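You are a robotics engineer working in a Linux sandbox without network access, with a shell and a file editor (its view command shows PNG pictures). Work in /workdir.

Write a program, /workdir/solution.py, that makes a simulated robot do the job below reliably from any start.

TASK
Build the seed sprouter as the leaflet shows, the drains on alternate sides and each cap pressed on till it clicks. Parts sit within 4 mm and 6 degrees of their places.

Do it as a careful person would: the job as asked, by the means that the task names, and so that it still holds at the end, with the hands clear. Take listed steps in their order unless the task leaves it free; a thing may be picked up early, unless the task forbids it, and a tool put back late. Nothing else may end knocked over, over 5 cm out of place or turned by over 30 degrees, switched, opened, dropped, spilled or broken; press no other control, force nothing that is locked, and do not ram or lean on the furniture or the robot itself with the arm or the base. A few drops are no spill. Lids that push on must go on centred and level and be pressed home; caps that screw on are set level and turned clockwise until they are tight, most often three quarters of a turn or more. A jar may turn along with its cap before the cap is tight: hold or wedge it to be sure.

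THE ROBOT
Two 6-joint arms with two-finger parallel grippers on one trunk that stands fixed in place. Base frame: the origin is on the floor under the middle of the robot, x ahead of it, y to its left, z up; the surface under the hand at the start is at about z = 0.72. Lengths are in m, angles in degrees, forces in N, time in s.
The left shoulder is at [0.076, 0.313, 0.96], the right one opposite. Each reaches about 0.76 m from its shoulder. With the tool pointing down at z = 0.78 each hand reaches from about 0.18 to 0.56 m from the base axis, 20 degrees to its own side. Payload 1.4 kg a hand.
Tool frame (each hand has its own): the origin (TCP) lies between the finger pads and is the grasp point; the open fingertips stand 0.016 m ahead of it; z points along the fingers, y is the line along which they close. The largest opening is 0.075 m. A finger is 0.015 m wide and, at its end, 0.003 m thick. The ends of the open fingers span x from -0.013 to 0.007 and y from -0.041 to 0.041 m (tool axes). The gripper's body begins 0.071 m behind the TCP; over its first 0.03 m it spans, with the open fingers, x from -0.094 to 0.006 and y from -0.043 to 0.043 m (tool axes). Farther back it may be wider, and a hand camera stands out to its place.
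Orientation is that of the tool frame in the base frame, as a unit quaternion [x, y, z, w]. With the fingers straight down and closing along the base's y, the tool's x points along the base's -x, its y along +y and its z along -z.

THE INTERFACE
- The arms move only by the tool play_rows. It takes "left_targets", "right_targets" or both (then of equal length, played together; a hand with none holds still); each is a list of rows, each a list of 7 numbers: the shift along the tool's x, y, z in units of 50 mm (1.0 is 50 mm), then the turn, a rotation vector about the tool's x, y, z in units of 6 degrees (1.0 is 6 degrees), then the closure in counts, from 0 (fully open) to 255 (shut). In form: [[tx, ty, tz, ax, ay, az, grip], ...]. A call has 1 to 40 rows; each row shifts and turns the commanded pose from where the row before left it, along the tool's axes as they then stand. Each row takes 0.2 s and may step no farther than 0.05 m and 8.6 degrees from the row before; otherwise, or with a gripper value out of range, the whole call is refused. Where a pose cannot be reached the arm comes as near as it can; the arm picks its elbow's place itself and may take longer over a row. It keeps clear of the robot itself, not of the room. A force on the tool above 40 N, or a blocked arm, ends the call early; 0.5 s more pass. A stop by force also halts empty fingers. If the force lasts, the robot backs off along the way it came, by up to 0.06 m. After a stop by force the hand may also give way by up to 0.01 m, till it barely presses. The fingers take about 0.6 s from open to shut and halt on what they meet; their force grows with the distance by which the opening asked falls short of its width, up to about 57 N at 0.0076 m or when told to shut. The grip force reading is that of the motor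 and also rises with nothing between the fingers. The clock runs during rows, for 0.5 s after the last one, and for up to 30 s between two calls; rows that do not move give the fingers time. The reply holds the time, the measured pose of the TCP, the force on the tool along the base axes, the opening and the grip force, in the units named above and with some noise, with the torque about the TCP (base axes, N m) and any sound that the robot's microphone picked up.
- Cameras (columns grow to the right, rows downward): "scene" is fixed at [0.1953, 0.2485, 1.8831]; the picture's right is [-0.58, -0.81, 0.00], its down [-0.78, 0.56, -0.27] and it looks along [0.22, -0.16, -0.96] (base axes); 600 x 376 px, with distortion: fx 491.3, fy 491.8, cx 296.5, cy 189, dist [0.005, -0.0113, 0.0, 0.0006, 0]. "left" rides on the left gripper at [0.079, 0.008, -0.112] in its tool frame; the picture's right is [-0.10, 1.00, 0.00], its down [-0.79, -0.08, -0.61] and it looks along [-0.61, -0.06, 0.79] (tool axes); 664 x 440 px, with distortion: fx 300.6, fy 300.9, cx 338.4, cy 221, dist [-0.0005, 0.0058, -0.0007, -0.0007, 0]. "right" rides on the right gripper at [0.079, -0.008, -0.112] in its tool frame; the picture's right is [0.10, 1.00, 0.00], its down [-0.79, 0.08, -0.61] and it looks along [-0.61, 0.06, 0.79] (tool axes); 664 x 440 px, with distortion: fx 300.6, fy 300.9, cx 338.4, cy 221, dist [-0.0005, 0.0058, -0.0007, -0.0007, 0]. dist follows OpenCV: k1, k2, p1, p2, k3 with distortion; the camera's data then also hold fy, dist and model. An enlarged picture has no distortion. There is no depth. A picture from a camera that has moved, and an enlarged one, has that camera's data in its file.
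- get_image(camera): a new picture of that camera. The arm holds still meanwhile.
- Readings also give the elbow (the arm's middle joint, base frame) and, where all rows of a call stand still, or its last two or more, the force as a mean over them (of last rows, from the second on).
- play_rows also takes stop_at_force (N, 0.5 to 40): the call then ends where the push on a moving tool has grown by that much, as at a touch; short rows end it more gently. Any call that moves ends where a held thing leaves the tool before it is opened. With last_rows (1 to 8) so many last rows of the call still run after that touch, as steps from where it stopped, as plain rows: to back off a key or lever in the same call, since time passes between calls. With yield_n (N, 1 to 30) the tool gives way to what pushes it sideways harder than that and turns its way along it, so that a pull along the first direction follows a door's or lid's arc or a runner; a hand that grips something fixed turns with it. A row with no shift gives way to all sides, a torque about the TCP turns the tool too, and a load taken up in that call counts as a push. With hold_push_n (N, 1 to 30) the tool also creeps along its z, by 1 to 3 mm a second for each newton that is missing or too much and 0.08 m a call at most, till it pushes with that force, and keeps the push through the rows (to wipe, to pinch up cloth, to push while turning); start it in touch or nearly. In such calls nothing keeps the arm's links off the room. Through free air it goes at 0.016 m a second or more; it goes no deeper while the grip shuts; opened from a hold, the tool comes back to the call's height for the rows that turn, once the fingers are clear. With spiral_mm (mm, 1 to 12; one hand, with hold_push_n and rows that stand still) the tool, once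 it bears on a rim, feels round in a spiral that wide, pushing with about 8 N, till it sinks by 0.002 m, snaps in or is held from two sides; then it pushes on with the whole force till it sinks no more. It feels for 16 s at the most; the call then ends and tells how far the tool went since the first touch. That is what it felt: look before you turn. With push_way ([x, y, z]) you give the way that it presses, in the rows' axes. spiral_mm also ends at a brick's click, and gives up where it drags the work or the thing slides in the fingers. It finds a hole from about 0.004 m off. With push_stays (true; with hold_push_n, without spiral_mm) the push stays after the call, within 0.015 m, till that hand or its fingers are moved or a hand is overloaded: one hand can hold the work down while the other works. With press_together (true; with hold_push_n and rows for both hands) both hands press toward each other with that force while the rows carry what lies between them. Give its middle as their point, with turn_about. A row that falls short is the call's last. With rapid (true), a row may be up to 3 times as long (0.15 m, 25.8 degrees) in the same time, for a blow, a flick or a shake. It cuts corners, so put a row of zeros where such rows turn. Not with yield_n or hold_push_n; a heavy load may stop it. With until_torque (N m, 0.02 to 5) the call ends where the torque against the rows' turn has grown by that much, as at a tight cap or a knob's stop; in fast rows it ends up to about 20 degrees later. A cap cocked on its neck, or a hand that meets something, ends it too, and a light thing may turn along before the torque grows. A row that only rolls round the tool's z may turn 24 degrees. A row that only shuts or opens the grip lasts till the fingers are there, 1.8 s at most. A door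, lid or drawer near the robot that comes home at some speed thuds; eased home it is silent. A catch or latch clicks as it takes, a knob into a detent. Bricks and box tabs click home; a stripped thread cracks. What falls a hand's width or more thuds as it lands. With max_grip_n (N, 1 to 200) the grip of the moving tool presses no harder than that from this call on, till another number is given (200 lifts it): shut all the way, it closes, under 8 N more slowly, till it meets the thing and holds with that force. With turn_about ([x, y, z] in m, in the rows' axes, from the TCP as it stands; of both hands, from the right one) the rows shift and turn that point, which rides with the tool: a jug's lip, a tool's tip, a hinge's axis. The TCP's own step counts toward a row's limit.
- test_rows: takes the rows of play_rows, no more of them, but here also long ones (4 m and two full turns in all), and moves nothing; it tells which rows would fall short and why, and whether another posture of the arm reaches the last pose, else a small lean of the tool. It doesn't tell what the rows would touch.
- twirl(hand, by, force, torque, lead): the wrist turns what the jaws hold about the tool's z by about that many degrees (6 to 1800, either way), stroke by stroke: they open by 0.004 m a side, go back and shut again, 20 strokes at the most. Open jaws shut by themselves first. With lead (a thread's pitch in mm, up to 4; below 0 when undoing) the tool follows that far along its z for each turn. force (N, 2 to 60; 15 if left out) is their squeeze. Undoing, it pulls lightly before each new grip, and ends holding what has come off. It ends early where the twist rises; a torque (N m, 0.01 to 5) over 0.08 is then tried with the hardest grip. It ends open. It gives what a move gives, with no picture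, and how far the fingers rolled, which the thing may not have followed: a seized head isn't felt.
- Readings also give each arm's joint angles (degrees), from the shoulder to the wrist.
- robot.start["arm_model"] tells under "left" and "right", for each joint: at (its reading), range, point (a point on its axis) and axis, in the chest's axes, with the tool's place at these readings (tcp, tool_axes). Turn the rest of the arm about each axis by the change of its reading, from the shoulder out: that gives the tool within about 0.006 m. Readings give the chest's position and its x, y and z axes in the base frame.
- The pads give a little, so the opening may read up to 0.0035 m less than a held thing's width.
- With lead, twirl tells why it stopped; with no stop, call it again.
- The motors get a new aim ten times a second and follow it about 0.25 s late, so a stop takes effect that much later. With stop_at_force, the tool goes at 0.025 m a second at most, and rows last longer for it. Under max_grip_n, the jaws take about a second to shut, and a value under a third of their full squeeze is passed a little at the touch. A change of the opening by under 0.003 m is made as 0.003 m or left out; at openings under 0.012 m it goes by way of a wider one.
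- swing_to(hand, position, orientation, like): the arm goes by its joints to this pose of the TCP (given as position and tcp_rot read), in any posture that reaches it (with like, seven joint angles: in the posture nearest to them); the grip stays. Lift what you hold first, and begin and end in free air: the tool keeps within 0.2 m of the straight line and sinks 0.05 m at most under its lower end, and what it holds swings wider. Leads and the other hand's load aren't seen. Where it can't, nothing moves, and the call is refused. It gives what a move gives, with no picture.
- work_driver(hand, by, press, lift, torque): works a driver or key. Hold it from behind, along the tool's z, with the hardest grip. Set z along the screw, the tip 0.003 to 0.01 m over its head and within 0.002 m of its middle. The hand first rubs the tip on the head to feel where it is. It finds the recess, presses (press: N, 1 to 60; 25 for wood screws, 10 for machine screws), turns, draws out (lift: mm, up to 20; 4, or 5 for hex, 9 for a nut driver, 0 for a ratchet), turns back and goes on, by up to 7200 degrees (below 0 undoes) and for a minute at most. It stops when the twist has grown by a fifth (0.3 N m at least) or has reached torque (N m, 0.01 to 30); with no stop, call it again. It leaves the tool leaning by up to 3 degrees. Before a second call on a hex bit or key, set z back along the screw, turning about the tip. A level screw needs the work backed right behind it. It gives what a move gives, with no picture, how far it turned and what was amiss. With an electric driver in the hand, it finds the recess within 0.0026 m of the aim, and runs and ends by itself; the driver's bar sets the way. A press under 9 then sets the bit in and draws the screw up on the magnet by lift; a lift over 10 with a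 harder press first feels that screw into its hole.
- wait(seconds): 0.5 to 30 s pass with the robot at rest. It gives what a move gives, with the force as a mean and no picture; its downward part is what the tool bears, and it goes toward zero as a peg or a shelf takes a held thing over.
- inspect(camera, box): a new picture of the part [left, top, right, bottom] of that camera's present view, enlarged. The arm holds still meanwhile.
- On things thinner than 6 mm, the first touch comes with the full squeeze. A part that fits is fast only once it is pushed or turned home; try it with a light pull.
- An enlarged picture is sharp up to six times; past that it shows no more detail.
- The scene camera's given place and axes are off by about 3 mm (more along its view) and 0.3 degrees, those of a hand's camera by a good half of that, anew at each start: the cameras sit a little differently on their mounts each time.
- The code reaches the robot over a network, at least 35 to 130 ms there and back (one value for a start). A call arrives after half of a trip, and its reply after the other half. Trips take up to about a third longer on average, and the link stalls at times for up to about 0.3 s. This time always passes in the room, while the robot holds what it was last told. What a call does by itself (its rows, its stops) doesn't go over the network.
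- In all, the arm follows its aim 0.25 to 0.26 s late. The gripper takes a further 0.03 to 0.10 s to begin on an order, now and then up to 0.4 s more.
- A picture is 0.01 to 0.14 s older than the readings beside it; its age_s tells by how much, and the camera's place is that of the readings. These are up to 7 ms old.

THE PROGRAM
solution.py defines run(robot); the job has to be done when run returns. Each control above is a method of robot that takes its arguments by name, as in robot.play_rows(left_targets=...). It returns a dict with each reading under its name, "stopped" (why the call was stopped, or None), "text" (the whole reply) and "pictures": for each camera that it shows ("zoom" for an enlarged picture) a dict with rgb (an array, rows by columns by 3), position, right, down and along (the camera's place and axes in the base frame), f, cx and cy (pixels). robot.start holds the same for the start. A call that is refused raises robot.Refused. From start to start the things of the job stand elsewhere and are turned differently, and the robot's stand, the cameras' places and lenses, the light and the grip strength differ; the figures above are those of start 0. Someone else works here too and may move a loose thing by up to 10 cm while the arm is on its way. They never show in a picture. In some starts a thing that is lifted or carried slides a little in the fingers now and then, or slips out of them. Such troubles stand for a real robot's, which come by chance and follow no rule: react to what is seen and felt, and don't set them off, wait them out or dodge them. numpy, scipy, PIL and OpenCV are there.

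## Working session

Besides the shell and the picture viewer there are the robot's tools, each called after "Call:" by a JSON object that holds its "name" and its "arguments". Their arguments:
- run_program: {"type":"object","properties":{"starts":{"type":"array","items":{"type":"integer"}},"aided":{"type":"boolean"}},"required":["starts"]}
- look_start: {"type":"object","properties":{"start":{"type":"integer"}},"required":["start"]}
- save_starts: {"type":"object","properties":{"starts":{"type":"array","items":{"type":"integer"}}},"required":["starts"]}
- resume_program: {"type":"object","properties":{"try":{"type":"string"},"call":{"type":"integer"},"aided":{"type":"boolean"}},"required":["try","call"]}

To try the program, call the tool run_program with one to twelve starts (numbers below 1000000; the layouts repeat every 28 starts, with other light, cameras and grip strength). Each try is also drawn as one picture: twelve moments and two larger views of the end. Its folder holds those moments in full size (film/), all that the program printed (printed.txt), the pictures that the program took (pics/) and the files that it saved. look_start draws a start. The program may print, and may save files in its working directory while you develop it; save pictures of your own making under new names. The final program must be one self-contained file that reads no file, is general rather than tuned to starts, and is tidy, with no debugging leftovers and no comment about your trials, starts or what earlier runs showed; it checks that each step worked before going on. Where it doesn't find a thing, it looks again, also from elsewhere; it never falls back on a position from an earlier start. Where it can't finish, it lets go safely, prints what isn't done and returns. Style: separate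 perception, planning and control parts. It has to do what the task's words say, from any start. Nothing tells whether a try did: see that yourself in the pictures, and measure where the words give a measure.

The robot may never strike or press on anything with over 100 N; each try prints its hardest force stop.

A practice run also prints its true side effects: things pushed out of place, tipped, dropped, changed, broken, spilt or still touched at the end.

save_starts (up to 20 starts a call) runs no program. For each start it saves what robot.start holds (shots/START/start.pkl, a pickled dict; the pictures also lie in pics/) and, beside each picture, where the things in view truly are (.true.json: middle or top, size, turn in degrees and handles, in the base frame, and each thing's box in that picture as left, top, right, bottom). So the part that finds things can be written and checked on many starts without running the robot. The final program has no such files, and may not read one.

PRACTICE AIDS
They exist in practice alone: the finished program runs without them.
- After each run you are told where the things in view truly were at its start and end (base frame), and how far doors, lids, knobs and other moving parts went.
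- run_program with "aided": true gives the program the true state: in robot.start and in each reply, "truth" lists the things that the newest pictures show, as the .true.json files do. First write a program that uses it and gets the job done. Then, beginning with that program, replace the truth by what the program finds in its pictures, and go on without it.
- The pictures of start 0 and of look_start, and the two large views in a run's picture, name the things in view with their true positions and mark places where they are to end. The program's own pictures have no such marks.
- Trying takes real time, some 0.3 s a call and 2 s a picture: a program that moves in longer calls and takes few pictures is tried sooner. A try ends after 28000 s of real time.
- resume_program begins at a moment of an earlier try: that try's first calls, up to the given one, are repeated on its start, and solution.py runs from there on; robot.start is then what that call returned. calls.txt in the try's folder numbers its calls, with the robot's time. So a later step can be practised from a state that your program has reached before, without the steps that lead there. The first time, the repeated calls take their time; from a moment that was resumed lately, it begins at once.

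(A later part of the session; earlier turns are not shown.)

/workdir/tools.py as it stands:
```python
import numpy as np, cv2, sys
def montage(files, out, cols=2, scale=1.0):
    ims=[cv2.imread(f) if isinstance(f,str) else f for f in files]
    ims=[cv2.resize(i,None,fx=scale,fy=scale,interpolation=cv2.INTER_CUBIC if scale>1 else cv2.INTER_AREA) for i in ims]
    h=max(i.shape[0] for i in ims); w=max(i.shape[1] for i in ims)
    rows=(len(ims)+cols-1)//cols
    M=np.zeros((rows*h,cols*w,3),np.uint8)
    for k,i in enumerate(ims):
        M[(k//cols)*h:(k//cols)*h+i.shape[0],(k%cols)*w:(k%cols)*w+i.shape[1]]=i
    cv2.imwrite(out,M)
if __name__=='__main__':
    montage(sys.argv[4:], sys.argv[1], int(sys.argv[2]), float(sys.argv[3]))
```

View /workdir/tmp/a.png

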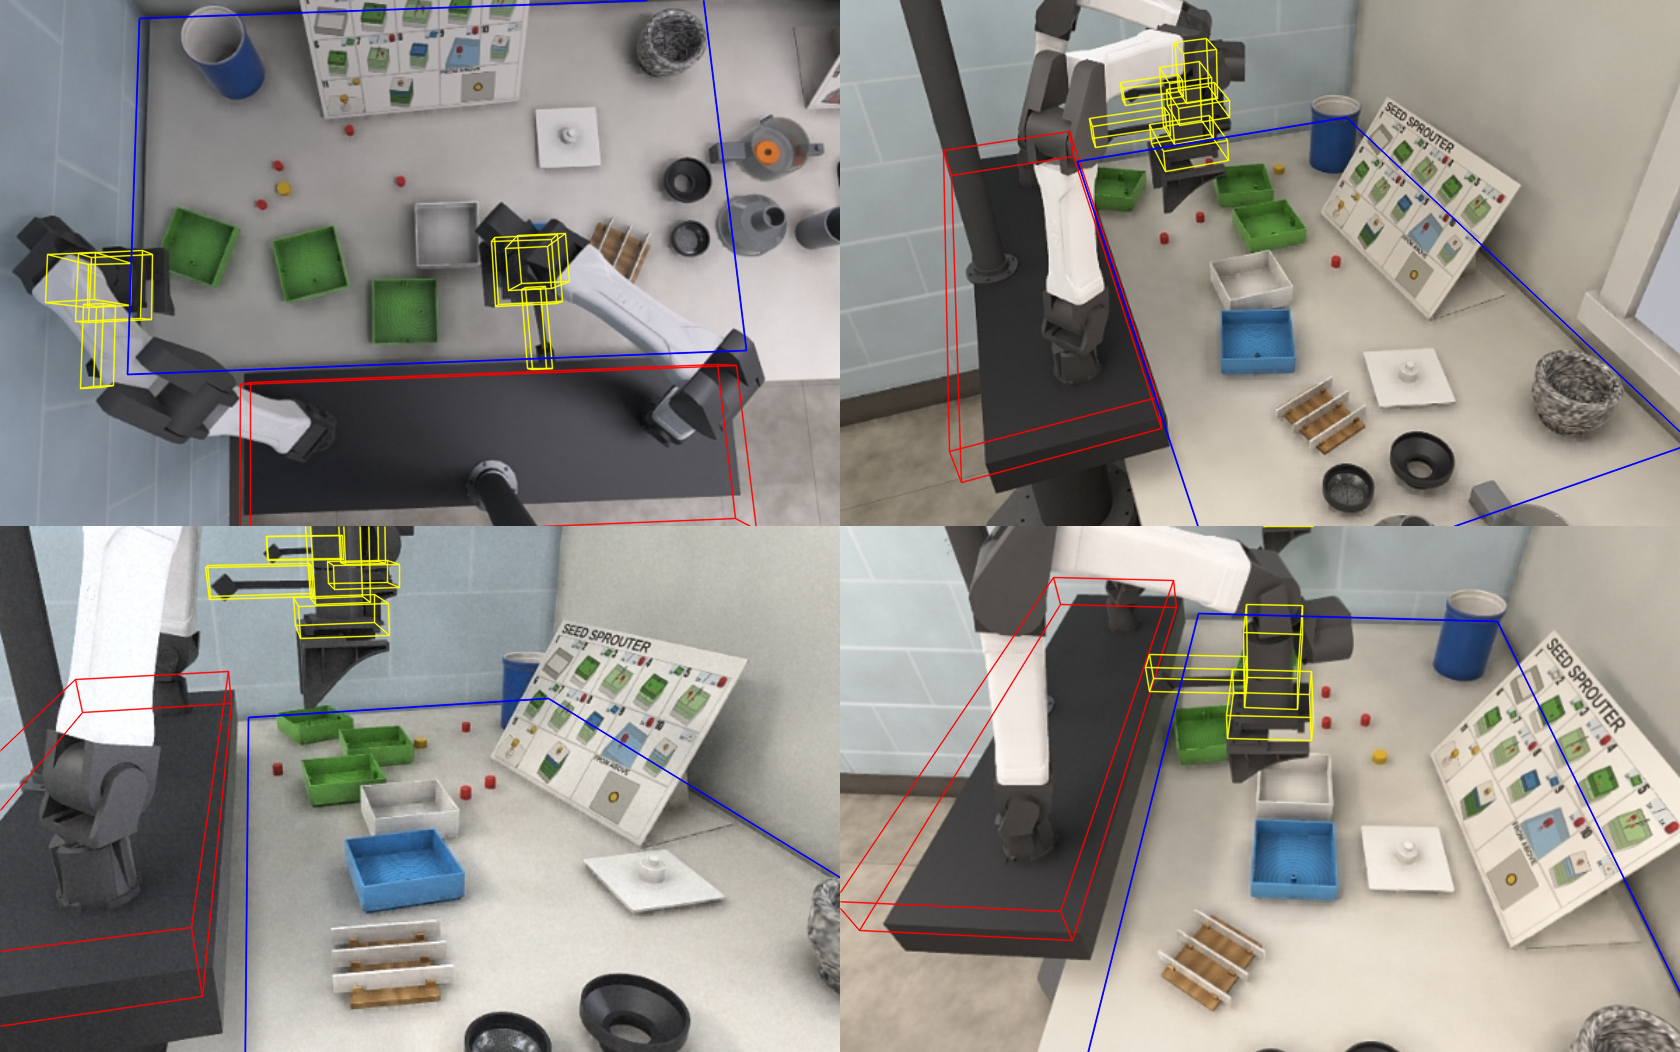

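```bash
cd /workdir; ls -la . dev runs; cat dev/p1_geometry.py
```

```text
.:
total 48
drwxr-xr-x  8 agent agent 4096 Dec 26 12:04 .
drwxr-xr-x 22 root  root  4096 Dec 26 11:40 ..
drwxr-xr-x  2 agent agent 4096 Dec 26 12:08 dev
-rwxr-xr-x  1 agent agent   57 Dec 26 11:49 last.sh
drwxr-xr-x  2 agent agent 4096 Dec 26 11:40 pics
drwxr-xr-x 12 agent agent 4096 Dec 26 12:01 runs
drwxr-xr-x 16 agent agent 4096 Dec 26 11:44 shots
-rw-r--r--  1 agent agent 3898 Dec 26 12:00 solution.py
drwxr-xr-x  3 agent agent 4096 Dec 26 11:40 start0
drwxr-xr-x  2 agent agent 4096 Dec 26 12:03 tmp
-rw-r--r--  1 agent agent  641 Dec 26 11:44 tools.py

dev:
total 96
drwxr-xr-x 2 agent agent  4096 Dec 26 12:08 .
drwxr-xr-x 8 agent agent  4096 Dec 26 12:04 ..
-rw-r--r-- 1 agent agent  1686 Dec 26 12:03 a1.py
-rw-r--r-- 1 agent agent  1975 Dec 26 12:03 a2.py
-rw-r--r-- 1 agent agent  1306 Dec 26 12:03 a3.py
-rw-r--r-- 1 agent agent   600 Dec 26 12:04 a4.py
-rw-r--r-- 1 agent agent   969 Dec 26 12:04 a5.py
-rw-r--r-- 1 agent agent   985 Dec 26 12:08 a6.py
-rw-r--r-- 1 agent agent  3069 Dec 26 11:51 base0.py
-rw-r--r-- 1 agent agent  1274 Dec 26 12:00 dbg.py
-rw-r--r-- 1 agent agent  1282 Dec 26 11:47 e1.py
-rw-r--r-- 1 agent agent  1119 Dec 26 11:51 e2.py
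-rw-r--r-- 1 agent agent  2124 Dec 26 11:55 e3.py
-rw-r--r-- 1 agent agent   829 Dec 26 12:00 e4.py
-rw-r--r-- 1 agent agent  3672 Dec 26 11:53 fit0.py
-rw-r--r-- 1 agent agent  1599 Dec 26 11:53 g1.py
-rw-r--r-- 1 agent agent   143 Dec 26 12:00 lib.py
-rw-r--r-- 1 agent agent 12502 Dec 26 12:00 p1_geometry.py
-rw-r--r-- 1 agent agent  9935 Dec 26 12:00 p2_fit.py

runs:
total 48
drwxr-xr-x 12 agent agent 4096 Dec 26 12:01 .
drwxr-xr-x  8 agent agent 4096 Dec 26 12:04 ..
drwxr-xr-x  4 agent agent 4096 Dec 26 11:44 002_start0
drwxr-xr-x  3 agent agent 4096 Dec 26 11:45 003_start2
drwxr-xr-x  4 agent agent 4096 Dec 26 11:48 004_start0
drwxr-xr-x  4 agent agent 4096 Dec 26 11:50 005_start0
drwxr-xr-x  4 agent agent 4096 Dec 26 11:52 006_start0
drwxr-xr-x  4 agent agent 4096 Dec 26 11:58 007_start0
drwxr-xr-x  4 agent agent 4096 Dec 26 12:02 008_start0
drwxr-xr-x  4 agent agent 4096 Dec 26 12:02 008_start1
drwxr-xr-x  4 agent agent 4096 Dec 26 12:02 008_start3
drwxr-xr-x  4 agent agent 4096 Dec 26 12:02 008_start6
"""Builds the seed sprouter: dish, three seed trays, water tray, lid, dividers and caps.

The file has four parts. Geometry holds the parts' and the gripper's measures. Perception finds
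the parts in pictures and fits their edges. Planning chooses grasps and paths. Control moves the
arms, checks each step and runs the job.
"""
import itertools
import math

import cv2
import numpy as np
from scipy.spatial.transform import Rotation

# ======================================================================================
# Geometry
# ======================================================================================

MM = 0.001
DEG = math.pi / 180
TABLE = 0.72
HANDS = ("left", "right")
UP = np.array([0.0, 0.0, 1.0])


def rot(vector):
    return cv2.Rodrigues(np.array(vector, float))[0]


def rotvec(matrix):
    return Rotation.from_matrix(matrix).as_rotvec()


def rot_z(angle):
    c, s = math.cos(angle), math.sin(angle)
    return np.array([[c, -s, 0.0], [s, c, 0.0], [0.0, 0.0, 1.0]])


def rot_y(angle):
    c, s = math.cos(angle), math.sin(angle)
    return np.array([[c, 0.0, s], [0.0, 1.0, 0.0], [-s, 0.0, c]])


def pose(turn=None, place=(0.0, 0.0, 0.0)):
    result = np.eye(4)
    if turn is not None:
        result[:3, :3] = turn
    result[:3, 3] = place
    return result


def inverse(frame):
    return pose(frame[:3, :3].T, -frame[:3, :3].T @ frame[:3, 3])


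def apply(frame, points):
    return np.asarray(points, float) @ frame[:3, :3].T + frame[:3, 3]


def shifted(frame, shift):
    return pose(frame[:3, :3], frame[:3, 3] + shift)


def nudged(frame, step):
    """The frame after a step (shift, rotation vector) in base axes about its own origin."""
    return pose(rot(step[3:]) @ frame[:3, :3], frame[:3, 3] + step[:3])


def step_between(start, end):
    """The step for which nudged(start, step) is end."""
    return np.r_[end[:3, 3] - start[:3, 3], rotvec(end[:3, :3] @ start[:3, :3].T)]


def upright(x, y, z, yaw=0.0):
    return pose(rot_z(yaw), (x, y, z))


def yaw_of(frame):
    return math.atan2(frame[1, 0] - frame[0, 1], frame[0, 0] + frame[1, 1])


def tilt_of(frame):
    return math.acos(min(1.0, max(-1.0, frame[2, 2])))


def levelled(frame, z=None):
    return upright(frame[0, 3], frame[1, 3], frame[2, 3] if z is None else z, yaw_of(frame))


def wrap(angle, period=2 * math.pi):
    return (angle + period / 2) % period - period / 2


def length(vector):
    return float(np.linalg.norm(vector))


def skew(v):
    return np.array([[0.0, -v[2], v[1]], [v[2], 0.0, -v[0]], [-v[1], v[0], 0.0]])


def tool_pose(place, heading, lean=0.0):
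    """Fingers down, camera on the side opposite to the heading, tips leaning toward the heading."""
    return pose(rot_z(heading) @ rot_y(-lean) @ np.diag([-1.0, 1.0, -1.0]), place)


def spread(shift, turn):
    """Covariance of a step from its standard deviations (one number or three for each half)."""
    return np.diag(np.r_[np.ones(3) * shift, np.ones(3) * turn] ** 2)


def lever(origin, point):
    """Turns a step of a body, taken about origin, into the same step taken about point."""
    result = np.eye(6)
    result[:3, 3:] = -skew(np.asarray(point) - origin)
    return result


class Box:
    def __init__(self, low, high):
        self.low, self.high = np.array(low) * MM, np.array(high) * MM

    def crossing(self, points, ways):
        """Where along the rays they enter and leave the box."""
        ways = np.where(np.abs(ways) < 1e-9, 1e-9, ways)
        a, b = (self.low + 0.2 * MM - points) / ways, (self.high - 0.2 * MM - points) / ways
        return np.minimum(a, b).max(1), np.maximum(a, b).min(1)

    def distance(self, points):
        over = np.maximum(self.low - points, points - self.high)
        return np.linalg.norm(np.maximum(over, 0), axis=-1) + np.minimum(over.max(-1), 0)


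class Cylinder:
    """Upright, with its axis at x = offset."""

    def __init__(self, radius, bottom, top, offset=0.0):
        self.radius, self.bottom, self.top = radius * MM, bottom * MM, top * MM
        self.axis = np.array([offset * MM, 0.0])

    def crossing(self, points, ways):
        p, d = points[:, :2] - self.axis, ways[:, :2]
        a, b = (d * d).sum(1) + 1e-12, (p * d).sum(1)
        square = b * b - a * ((p * p).sum(1) - (self.radius - 0.2 * MM) ** 2)
        root = np.sqrt(np.maximum(square, 0))
        rise = np.where(np.abs(ways[:, 2]) < 1e-9, 1e-9, ways[:, 2])
        u, v = (self.bottom + 0.2 * MM - points[:, 2]) / rise, (self.top - 0.2 * MM - points[:, 2]) / rise
        return np.maximum((-b - root) / a, np.minimum(u, v)), np.minimum((-b + root) / a, np.maximum(u, v))

    def distance(self, points):
        out = np.linalg.norm(points[..., :2] - self.axis, axis=-1) - self.radius
        over = np.maximum(self.bottom - points[..., 2], points[..., 2] - self.top)
        return np.hypot(np.maximum(out, 0), np.maximum(over, 0)) + np.minimum(np.maximum(out, over), 0)


MAIN, MINOR, RING = 0, 1, 2


class Shape:
    """A part's solids and the edges that show in pictures. Measures in mm, origin under its middle."""

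    def __init__(self, name, colour, size, solids):
        self.name, self.colour, self.solids = name, colour, solids
        self.size = np.array(size) * MM
        self.middle = np.array([0.0, 0.0, self.size[2] / 2])
        self.corners = np.array(list(itertools.product((-0.5, 0.5), (-0.5, 0.5), (0, 1)))) * self.size
        self.points, self.tangents, self.kinds = np.zeros((0, 3)), np.zeros((0, 3)), np.zeros(0, int)
        self.outlines = []

    def add(self, points, tangents, kind):
        self.points = np.vstack([self.points, points * MM])
        self.tangents = np.vstack([self.tangents, tangents])
        self.kinds = np.r_[self.kinds, np.full(len(points), kind)]

    def line(self, start, end, count, kind=MAIN):
        start, way = np.array(start, float), np.subtract(end, start)
        share = (np.arange(count)[:, None] + 0.5) / count
        self.add(start + share * way, np.tile(way / length(way), (count, 1)), kind)

    def rectangle(self, half_x, half_y, z, count, kind=MAIN):
        for sign in (-1, 1):
            self.line((sign * half_x, 2 - half_y, z), (sign * half_x, half_y - 2, z), count, kind)
            self.line((2 - half_x, sign * half_y, z), (half_x - 2, sign * half_y, z), count, kind)

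    def circle(self, radius, z, count, kind=MAIN, offset=0.0, within=np.inf):
        angle = np.arange(count) * 2 * math.pi / count
        points = np.c_[offset + radius * np.cos(angle), radius * np.sin(angle), np.full(count, z)]
        keep = np.abs(points[:, :2]).max(1) < within
        self.add(points[keep], np.c_[-np.sin(angle), np.cos(angle), 0 * angle][keep], kind)

    def edges(self, eye):
        """Points, tangents and kinds of the edges, with the round sides' outlines as seen from eye."""
        points, tangents, kinds = [self.points], [self.tangents], [self.kinds]
        for side, count, kind in self.outlines:
            way = eye[:2] - side.axis
            if length(way) > 1.5 * side.radius:
                heights = np.linspace(side.bottom + MM, side.top - MM, count)
                for sign in (-1, 1):
                    angle = math.atan2(way[1], way[0]) + sign * math.acos(side.radius / length(way))
                    foot = side.axis + side.radius * np.array([math.cos(angle), math.sin(angle)])
                    points.append(np.c_[np.tile(foot, (count, 1)), heights])
                    tangents.append(np.tile(UP, (count, 1)))
                    kinds.append(np.full(count, kind))
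        return np.vstack(points), np.vstack(tangents), np.concatenate(kinds)

    def hides(self, points, eye):
        """Which points (in the part's frame) the part hides from the eye."""
        hidden = np.zeros(len(points), bool)
        for solid in self.solids:
            enter, leave = solid.crossing(points, eye - points)
            hidden |= np.minimum(leave, 1.0) > np.maximum(enter, 0.0) + 1e-6
        return hidden

    def distance(self, points):
        return np.min([solid.distance(points) for solid in self.solids], axis=0)


OUTER, INNER, FOOT, FLOOR, RIM, DRAIN = 65.0, 62.5, 6.0, 9.0, 42.0, 34.0


def walls(bottom, top):
    return [Box((-OUTER, -OUTER, bottom), (-INNER, OUTER, top)), Box((INNER, -OUTER, bottom), (OUTER, OUTER, top)),
            Box((-OUTER, -OUTER, bottom), (OUTER, -INNER, top)), Box((-OUTER, INNER, bottom), (OUTER, OUTER, top))]


def add_rim(shape, bottom, top):
    shape.rectangle(OUTER - 0.1, OUTER - 0.1, top - 0.1, 22)
    shape.rectangle(INNER, INNER, top - 0.1, 22)
    shape.rectangle(OUTER - 0.1, OUTER - 0.1, bottom + 0.1, 12, MINOR)
    for x, y in itertools.product((-1, 1), repeat=2):
        shape.line((x * (OUTER - 0.4), y * (OUTER - 0.4), bottom + 3), (x * (OUTER - 0.4), y * (OUTER - 0.4), top - 3), 5, MINOR)


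def tray_shape(name, colour, ribs):
    solids = walls(FOOT, RIM) + [Box((-OUTER, -OUTER, FOOT), (OUTER, OUTER, FLOOR)), Cylinder(5, FLOOR, 19.5, DRAIN)]
    if ribs:
        solids += [Box((-6, 54, FLOOR), (6, INNER, 27)), Box((-6, -INNER, FLOOR), (6, -54, 27))]
    shape = Shape(name, colour, (130, 130, RIM), solids)
    add_rim(shape, FOOT, RIM)
    shape.circle(3.0, 21.0, 12, MINOR, DRAIN)
    for ring in range(11):
        shape.circle(11.9 + 7.45 * ring, FLOOR, 24 + 4 * ring, RING, DRAIN, within=58)
    return shape


def dish_shape():
    shape = Shape("drip dish", "white", (130, 130, 46), walls(0, 46) + [Box((-OUTER, -OUTER, 0), (OUTER, OUTER, 3))])
    add_rim(shape, 0, 46)
    shape.rectangle(INNER, INNER, 3, 8, MINOR)
    return shape


def lid_shape():
    knob, nipple = Cylinder(16, 10, 28.5), Cylinder(7, 30, 38.5)
    shape = Shape("lid", "white", (130, 130, 40), [Box((-OUTER, -OUTER, FOOT), (OUTER, OUTER, 10)), knob, nipple])
    shape.rectangle(OUTER - 0.1, OUTER - 0.1, 9.9, 26)
    shape.rectangle(OUTER - 0.1, OUTER - 0.1, FOOT + 0.1, 16, MINOR)
    shape.circle(16, 10, 32, MINOR)
    shape.circle(16, 28.5, 32, MINOR)
    shape.circle(7, 38.5, 16, MINOR)
    shape.outlines = [(knob, 8, MINOR), (nipple, 4, MINOR)]
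    return shape


def cap_shape(name, colour, radius, height):
    side = Cylinder(radius, 0, height - 1.5)
    shape = Shape(name, colour, (2 * radius, 2 * radius, height), [side, Cylinder(radius - 1.5, 0, height)])
    shape.circle(radius, 0, 48)
    shape.circle(radius - 1.5, height, 36)
    shape.outlines = [(side, 12, MAIN)]
    return shape


def divider_shape():
    shape = Shape("divider", "white", (3, 122, 22), [Box((-1.5, -61, 0), (1.5, 61, 22))])
    for sign in (-1, 1):
        shape.line((sign * 1.5, -59, 22), (sign * 1.5, 59, 22), 30)
        shape.line((sign * 1.5, -59, 0), (sign * 1.5, 59, 0), 20, MINOR)
        for z in (0, 22):
            shape.line((-0.6, sign * 61, z), (0.6, sign * 61, z), 3, MINOR)
        for x in (-1.5, 1.5):
            shape.line((x, sign * 61, 2), (x, sign * 61, 20), 8, MINOR)
    return shape


def holder_shape():
    shape = Shape("divider holder", "wood", (116, 90, 17), [Box((-58, -45, 0), (58, 45, 8))])
    shape.rectangle(58, 45, 8, 24)
    shape.rectangle(58, 45, 0, 16, MINOR)
    return shape


SEED_TRAY = tray_shape("seed tray", "green", ribs=True)
WATER_TRAY = tray_shape("water tray", "blue", ribs=False)
DISH, LID, DIVIDER, HOLDER = dish_shape(), lid_shape(), divider_shape(), holder_shape()
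SIPHON_CAP, VENT_CAP = cap_shape("siphon cap", "red", 9.5, 20), cap_shape("vent cap", "yellow", 14, 16)
TRAYS, CAPS = (SEED_TRAY, WATER_TRAY), (SIPHON_CAP, VENT_CAP)
HOLDER_SLOTS = [upright(x * MM, 0, 8 * MM) for x in (-40, 0, 40)]

# A finger's sections in the tool frame: z, the least and the greatest x, and its thickness (mm).
FINGER = ((16, -4, 6, 3), (0, -13, 6.5, 6), (-30, -33, 7, 17), (-48, -58, 7, 24), (-60, -92, 7, 29), (-71, -94, 7, 29))
# The gripper's body as boxes in the tool frame (mm): slide, motor, and the camera on its stalk.
BODY = (((-94, -48, -101), (8, 48, -66)), ((-32, -32, -200), (32, 32, -101)), ((25, -14, -142), (104, 14, -108)))


def gripper_hulls(opening):
    """The fingers and the body as corner points of convex pieces in the tool frame."""
    hulls = []
    for sign in (-1, 1):
        for sections in zip(FINGER, FINGER[1:]):
            hulls.append(np.array([(x * MM, sign * (opening / 2 + y * MM), z * MM)
                                   for z, low, high, thick in sections for x in (low, high) for y in (0, thick)]))
    return hulls + [np.array(list(itertools.product(*zip(low, high)))) * MM for low, high in BODY]
```

```bash
cd /workdir; cat dev/p2_fit.py; cat dev/lib.py dev/dbg.py; cat dev/base0.py
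```

```text
# ======================================================================================
# Perception
# ======================================================================================


class Picture:
    """A picture with its lens, the best guess of the camera's true pose, and what the grippers hide."""

    def __init__(self, data):
        self.rgb = np.asarray(data["rgb"])
        self.height, self.width = self.rgb.shape[:2]
        u, _, v = np.linalg.svd(np.column_stack([data["right"], data["down"], data["along"]]))
        self.read_pose = pose(u @ v, data["position"])
        self.pose = self.read_pose
        self.focal = np.array([data["f"], data.get("fy", data["f"])], float)
        self.centre = np.array([data["cx"], data["cy"]], float) - 0.5
        self.lens = np.array(data.get("dist", np.zeros(5)), float)
        self.tones = cv2.GaussianBlur(np.sqrt(self.rgb.astype(np.float32) / 255), (0, 0), 0.6)
        self.hidden = np.zeros((self.height, self.width), np.uint8)

    @property
    def eye(self):
        return self.pose[:3, 3]

    def project(self, points):
        local = apply(inverse(self.pose), points)
        depth = np.maximum(local[..., 2], 5 * MM)
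        x, y = local[..., 0] / depth, local[..., 1] / depth
        k1, k2, p1, p2, k3 = self.lens
        r = np.minimum(x * x + y * y, 3.0)
        gain = 1 + r * (k1 + r * (k2 + r * k3))
        return np.stack([x * gain + p2 * r + 2 * (p1 * x * y + p2 * x * x) * (r < 3),
                         y * gain + p1 * r + 2 * (p2 * x * y + p1 * y * y) * (r < 3)], -1) * self.focal + self.centre

    def rays(self, pixels):
        plain = (np.asarray(pixels, float).reshape(-1, 1, 2) - self.centre) / self.focal
        plain = cv2.undistortPoints(plain, np.eye(3), self.lens).reshape(-1, 2)
        ways = np.c_[plain, np.ones(len(plain))] @ self.pose[:3, :3].T
        return ways / np.linalg.norm(ways, axis=1)[:, None]

    def on_level(self, pixels, z):
        ways = self.rays(pixels)
        return self.eye + ways * ((z - self.eye[2]) / np.minimum(ways[:, 2], -0.02))[:, None]

    def shows(self, pixels, border=3):
        column, row = np.round(np.clip(pixels, -1, 1e4)).astype(int).T
        inside = (column >= border) & (column < self.width - border) & (row >= border) & (row < self.height - border)
        return inside & (self.hidden[np.clip(row, 0, self.height - 1), np.clip(column, 0, self.width - 1)] == 0)

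    def hide(self, hulls, margin):
        """Marks convex bodies (corner points in the base frame), grown by the margin, as hiding."""
        for corners in hulls:
            depth = apply(inverse(self.pose), corners)[:, 2]
            if depth.min() > 15 * MM:
                outline = cv2.convexHull(np.clip(self.project(corners), -5000, 5000).round().astype(np.int32))
                cv2.fillConvexPoly(self.hidden, outline, 1)
                cv2.polylines(self.hidden, [outline], True, 1, max(1, int(2 * margin * self.focal[0] / depth.mean())))


def sample(image, pixels):
    pixels = pixels.astype(np.float32)
    return cv2.remap(image, pixels[..., 0], pixels[..., 1], cv2.INTER_LINEAR, borderMode=cv2.BORDER_REPLICATE)


def visible_edges(picture, shape, frame, others=()):
    """The part's edge points (base frame) that should show, with their tangents and kinds."""
    eye = apply(inverse(frame), picture.eye)
    points, tangents, kinds = shape.edges(eye)
    keep = ~shape.hides(points, eye)
    points = apply(frame, points)
    for other, other_frame in others:
        back = inverse(other_frame)
        keep &= ~other.hides(apply(back, points), apply(back, picture.eye))
    keep &= picture.shows(picture.project(points)) & ((points - picture.eye) @ picture.pose[:3, 2] > 20 * MM)
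    return points[keep], tangents[keep] @ frame[:3, :3].T, kinds[keep]


class EdgeEvidence:
    """For each visible edge point of a part: the picture's edges across it, and how a step moves it."""

    CANDIDATES = 5

    def __init__(self, picture, shape, frame, doubt, others):
        points, tangents, self.kinds = visible_edges(picture, shape, frame, others)
        self.count = len(points)
        if not self.count:
            return
        pixels = picture.project(points)
        along = picture.project(points + 0.1 * MM * tangents) - pixels
        along /= np.linalg.norm(along, axis=1)[:, None] + 1e-12
        across = np.c_[-along[:, 1], along[:, 0]]
        slope = np.stack([((picture.project(points + 0.01 * MM * axis) - pixels) * across).sum(1) / (0.01 * MM)
                          for axis in np.eye(3)], 1)
        self.jacobian = np.c_[slope, np.cross(points - frame[:3, 3], slope)]
        sway = np.sqrt(np.einsum("ni,ij,nj->n", self.jacobian, doubt, self.jacobian))
        self.reach = float(np.clip(2.5 * np.percentile(sway, 80), 4, 45))
        per_mm = float(np.median(np.linalg.norm(slope, axis=1))) * MM
        self.grain = max(1.0, per_mm / 3.5)
        self._find_candidates(picture, pixels, along, across, per_mm)

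    def _find_candidates(self, picture, pixels, along, across, per_mm):
        gap = int(round(2 * self.grain))
        width = max(3, int(round(2.2 * per_mm)))
        pad = max(gap, width)
        offsets = np.arange(-int(2 * self.reach) - pad, int(2 * self.reach) + pad + 1) * 0.5
        line = pixels[:, None] + across[:, None] * offsets[None, :, None]
        profile = np.mean([sample(picture.tones, line + along[:, None] * a) for a in (-3, -1.5, 0, 1.5, 3)], axis=0)
        size = len(offsets)

        def part(shift):
            return profile[:, pad + shift:size - pad + shift]

        response = np.linalg.norm(part(gap) - part(-gap), axis=2)
        groove = np.minimum(part(width).sum(2), part(-width).sum(2)) - part(0).sum(2)
        smooth = (part(width) + part(-width)).sum(2) / 2 - part(0).sum(2)
        ring = self.kinds == RING
        response[ring] = np.maximum(smooth, 0)[ring]
        peaks = np.zeros_like(response)
        peaks[:, 1:-1] = response[:, 1:-1] * ((response[:, 1:-1] > response[:, :-2]) & (response[:, 1:-1] >= response[:, 2:]))
        peaks[ring] *= (groove > 0.3 * smooth)[ring]
        best = np.clip(np.argsort(-peaks, axis=1)[:, :self.CANDIDATES], 1, peaks.shape[1] - 2)
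        rows = np.arange(len(peaks))[:, None]
        before, at, after = response[rows, best - 1], response[rows, best], response[rows, best + 1]
        fine = np.clip(0.5 * (before - after) / np.minimum(before - 2 * at + after, -1e-9), -0.5, 0.5)
        self.offsets = offsets[pad + best] + 0.5 * fine
        strength = peaks[rows, best] ** 2
        found = pixels[:, None] + across[:, None] * self.offsets[..., None]
        self.weights = strength / (strength + 0.016 ** 2) * picture.shows(found.reshape(-1, 2), 1).reshape(best.shape)


class Fit:
    """A fitted pose, what the pictures tell of it, and the share of each kind of edge that was found."""

    def __init__(self, frame, information, kinds, support):
        self.frame, self.information = frame, information
        self.seen = int((kinds == MAIN).sum())
        self.main, self.minor, self.rings = (float(support[kinds == kind].mean()) if (kinds == kind).sum() > 5 else 0.0
                                             for kind in (MAIN, MINOR, RING))


def fit_edges(pictures, shape, guess, doubt, others=(), rounds=3):
    """Fits the part's pose to the edges in the pictures. Doubt is the covariance of the guess."""
    belief = np.linalg.inv(doubt)
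    frame, search = guess, doubt
    result = Fit(guess, np.zeros((6, 6)), np.zeros(0), np.zeros(0))
    for turn in range(rounds):
        evidence = [EdgeEvidence(picture, shape, frame, search, others) for picture in pictures]
        evidence = [e for e in evidence if e.count]
        if sum(e.count for e in evidence) < 12:
            break
        jacobian = np.vstack([e.jacobian / e.grain for e in evidence])
        offsets = np.vstack([e.offsets / e.grain for e in evidence]).astype(np.float32)
        weights = np.vstack([e.weights for e in evidence]).astype(np.float32)
        kinds = np.concatenate([e.kinds for e in evidence])
        worth = np.choose(kinds, (1.0, 0.6, 0.6))
        reach = max(e.reach / e.grain for e in evidence)
        home = step_between(frame, guess)

        def likeness(steps, width, stride=1):
            moved = (steps @ jacobian[::stride].T).astype(np.float32)
            miss = offsets[None, ::stride] - moved[:, :, None]
            return weights[::stride] * np.exp(-0.5 * np.minimum((miss / width) ** 2, 40))

        def merit(steps, width, stride=1):
            away = steps - home
            gain = np.log(likeness(steps, width, stride).max(2) + 0.25) @ worth[::stride]
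            return 0.25 * stride * gain - 0.5 * np.einsum("ki,ij,kj->k", away, belief, away)

        steps, widths = np.zeros((1, 6)), (1.2, 0.8, 0.6, 0.6)
        if turn == 0 and reach > 5:
            draws = np.random.default_rng(0).standard_normal((1500, 6)) * np.linspace(0.2, 1.1, 1500)[:, None]
            draws = draws @ np.linalg.cholesky(search).T
            coarse = max(1.5, reach / 7)
            ranked = np.argsort(-merit(draws, coarse, max(1, len(kinds) // 130)))
            steps, widths = np.vstack([steps, draws[ranked[:15]]]), np.geomspace(coarse, 0.6, 12)
        for width in widths:
            like = likeness(steps, width)
            share = like / (like.sum(2, keepdims=True) + 0.15) * (worth / (4 * max(width, 0.7) ** 2))[:, None]
            information = (jacobian.T * share.sum(2)[:, None]) @ jacobian
            pull = (share * offsets).sum(2) @ jacobian + belief @ home
            steps = np.linalg.solve(information + belief, pull[..., None])[..., 0]
        best = int(np.argmax(merit(steps, 0.8)))
        frame = nudged(frame, steps[best])
        result = Fit(frame, information[best], kinds, likeness(steps[best:best + 1], 1.0)[0].max(1))
        search = np.linalg.inv(information[best] + belief)
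    return result


import glob as _g
for _f in sorted(_g.glob('/workdir/dev/p[0-9]*_*.py'))+['/workdir/dev/dbg.py']:
    exec(compile(open(_f).read(),_f,'exec'))
import glob, json, pickle, sys, os, time
def load(run,n):
    f=glob.glob(f'/workdir/runs/{run}*/pics/{n:03d}_*.png')[0]
    d=json.load(open(f[:-4]+'.json')); d['rgb']=cv2.imread(f)[:,:,::-1].copy()
    return Picture(d)
def overlay(pic,items,scale=1.5,others=(),mask=True):
    im=pic.rgb[:,:,::-1].copy()
    if mask:
        e=cv2.morphologyEx(pic.hidden,cv2.MORPH_GRADIENT,np.ones((2,2),np.uint8))>0; im[e]=(255,255,0)
    im=cv2.resize(im,None,fx=scale,fy=scale,interpolation=cv2.INTER_CUBIC)
    for shape,T in items:
        P,_,K=visible_edges(pic,shape,T,others)
        for u,k in zip(pic.project(P),K):
            cv2.circle(im,tuple(np.round(((u+0.5)*scale-0.5)*16).astype(int).tolist()),14,[(255,0,255),(255,60,0),(0,0,160)][k],-1,cv2.LINE_AA,4)
    return im
def fmt(step): return '[%s] mm [%s] deg'%(' '.join('%5.1f'%x for x in step[:3]/MM),' '.join('%5.2f'%x for x in step[3:]/DEG))
def truth_pose(t):
    return upright(t['centre'][0],t['centre'][1],t['foot_top_z'][0],t['yaw']*DEG)
SHAPES={'green seed tray':SEED_TRAY,'blue water tray':WATER_TRAY,'white drip dish':DISH,'sprouter lid':LID,'red siphon cap':SIPHON_CAP,'yellow vent cap':VENT_CAP,'white tray divider':DIVIDER,'divider holder':HOLDER}
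sys.path.insert(0,'/workdir')
from tools import montage
import math, json, pickle, time
import numpy as np
import cv2
from scipy.spatial.transform import Rotation

def rot(v): return cv2.Rodrigues(np.asarray(v,float))[0]
def rotvec(R): return Rotation.from_matrix(R).as_rotvec()
def Rz(d): return rot([0,0,math.radians(d)])
def Ry(d): return rot([0,math.radians(d),0])
def Rx(d): return rot([math.radians(d),0,0])
def pose(R=None,p=(0,0,0)):
    T=np.eye(4)
    if R is not None: T[:3,:3]=R
    T[:3,3]=p
    return T
def inv(T): return pose(T[:3,:3].T,-T[:3,:3].T@T[:3,3])
DOWN=np.diag([-1.,1,-1])
def tool(p,heading=0,lean=0,roll=0):
    return pose(Rz(heading)@Ry(-lean)@DOWN@Rz(roll),p)
def read(r,h): return pose(Rotation.from_quat(r[h+'_tcp_rot']).as_matrix(),r[h+'_position'])
def diff(A,B):
    return np.round((B[:3,3]-A[:3,3])*1000,1), np.round(np.degrees(rotvec(B[:3,:3]@A[:3,:3].T)),2)

class Bot:
    def __init__(s,robot):
        s.r=robot; s.last=robot.start
        s.cmd={h:read(robot.start,h) for h in ('left','right')}
        s.grip={'left':0,'right':0}
        s.log=[]
    def rows(s,h,T,step=0.03,ang=6,grip=None):
        A=s.cmd[h]
        d=T[:3,3]-A[:3,3]; w=rotvec(A[:3,:3].T@T[:3,:3])
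        n=max(1,int(math.ceil(max(np.linalg.norm(d)/step,np.degrees(np.linalg.norm(w))/ang))))
        out=[];R=A[:3,:3]
        for i in range(n):
            out.append(list(R.T@d/n/0.05)+list(np.degrees(w)/n/6)+[s.grip[h] if grip is None else grip])
            R=R@rot(w/n)
        return [[float(x) for x in r] for r in out]
    def play(s,h,rows,**k):
        s.last=s.r.play_rows(**{h+'_targets':rows},**k)
        s.log.append(('play',h,rows,k,{a:b for a,b in s.last.items() if a!='pictures'}))
        return s.last
    def move(s,h,T,step=0.03,ang=6,hold=0,say=True,**k):
        rows=s.rows(h,T,step,ang)+[[0.]*6+[s.grip[h]]]*hold
        r=s.play(h,rows,**k); s.cmd[h]=T.copy()
        if say: print('t',r['time_s'],h,'err',*diff(T,read(r,h)),'F',r[h+'_force'],'q',r[h+'_joint angles'],r['stopped'] or '',list(r.get('pictures',{})))
        return r
    def close(s,h,g,**k):
        s.grip[h]=g
        r=s.play(h,[[0.]*6+[g]]*2,**k)
        print('grip',g,r[h+'_opening'],r[h+'_finger_force'],r['stopped'])
        return r
    def pic(s,h,box=None):
        r=s.r.get_image(camera=h) if box is None else s.r.inspect(camera=h,box=box)
        s.log.append(('pic',h,box,r))
        return r
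    def save(s):
        pickle.dump((s.r.start,s.log),open('log.pkl','wb'))
    def find(s,h,name,near):
        r=s.pic(h)
        c=[t for t in r['truth'] if name in t['name']]
        t=min(c,key=lambda t:np.linalg.norm(np.array(t['centre'][:2])-near[:2]))
        print(name,t['centre'],t['yaw'],t['tilt'])
        return np.array(t['centre']),t['yaw']
    def zoom(s,h,X,w,P=None):
        if P is None: P=s.pic(h)['pictures'][h]
        d=np.array(X)-P['position']; u=P['cx']+P['f']*(d@P['right'])/(d@P['along']); v=P['cy']+P['f']*(d@P['down'])/(d@P['along'])
        u=np.clip(u,w,664-w); v=np.clip(v,w*.66,440-w*.66)
        s.pic(h,[int(u-w),int(v-w*.66),int(u+w),int(v+w*.66)])
        return P
```

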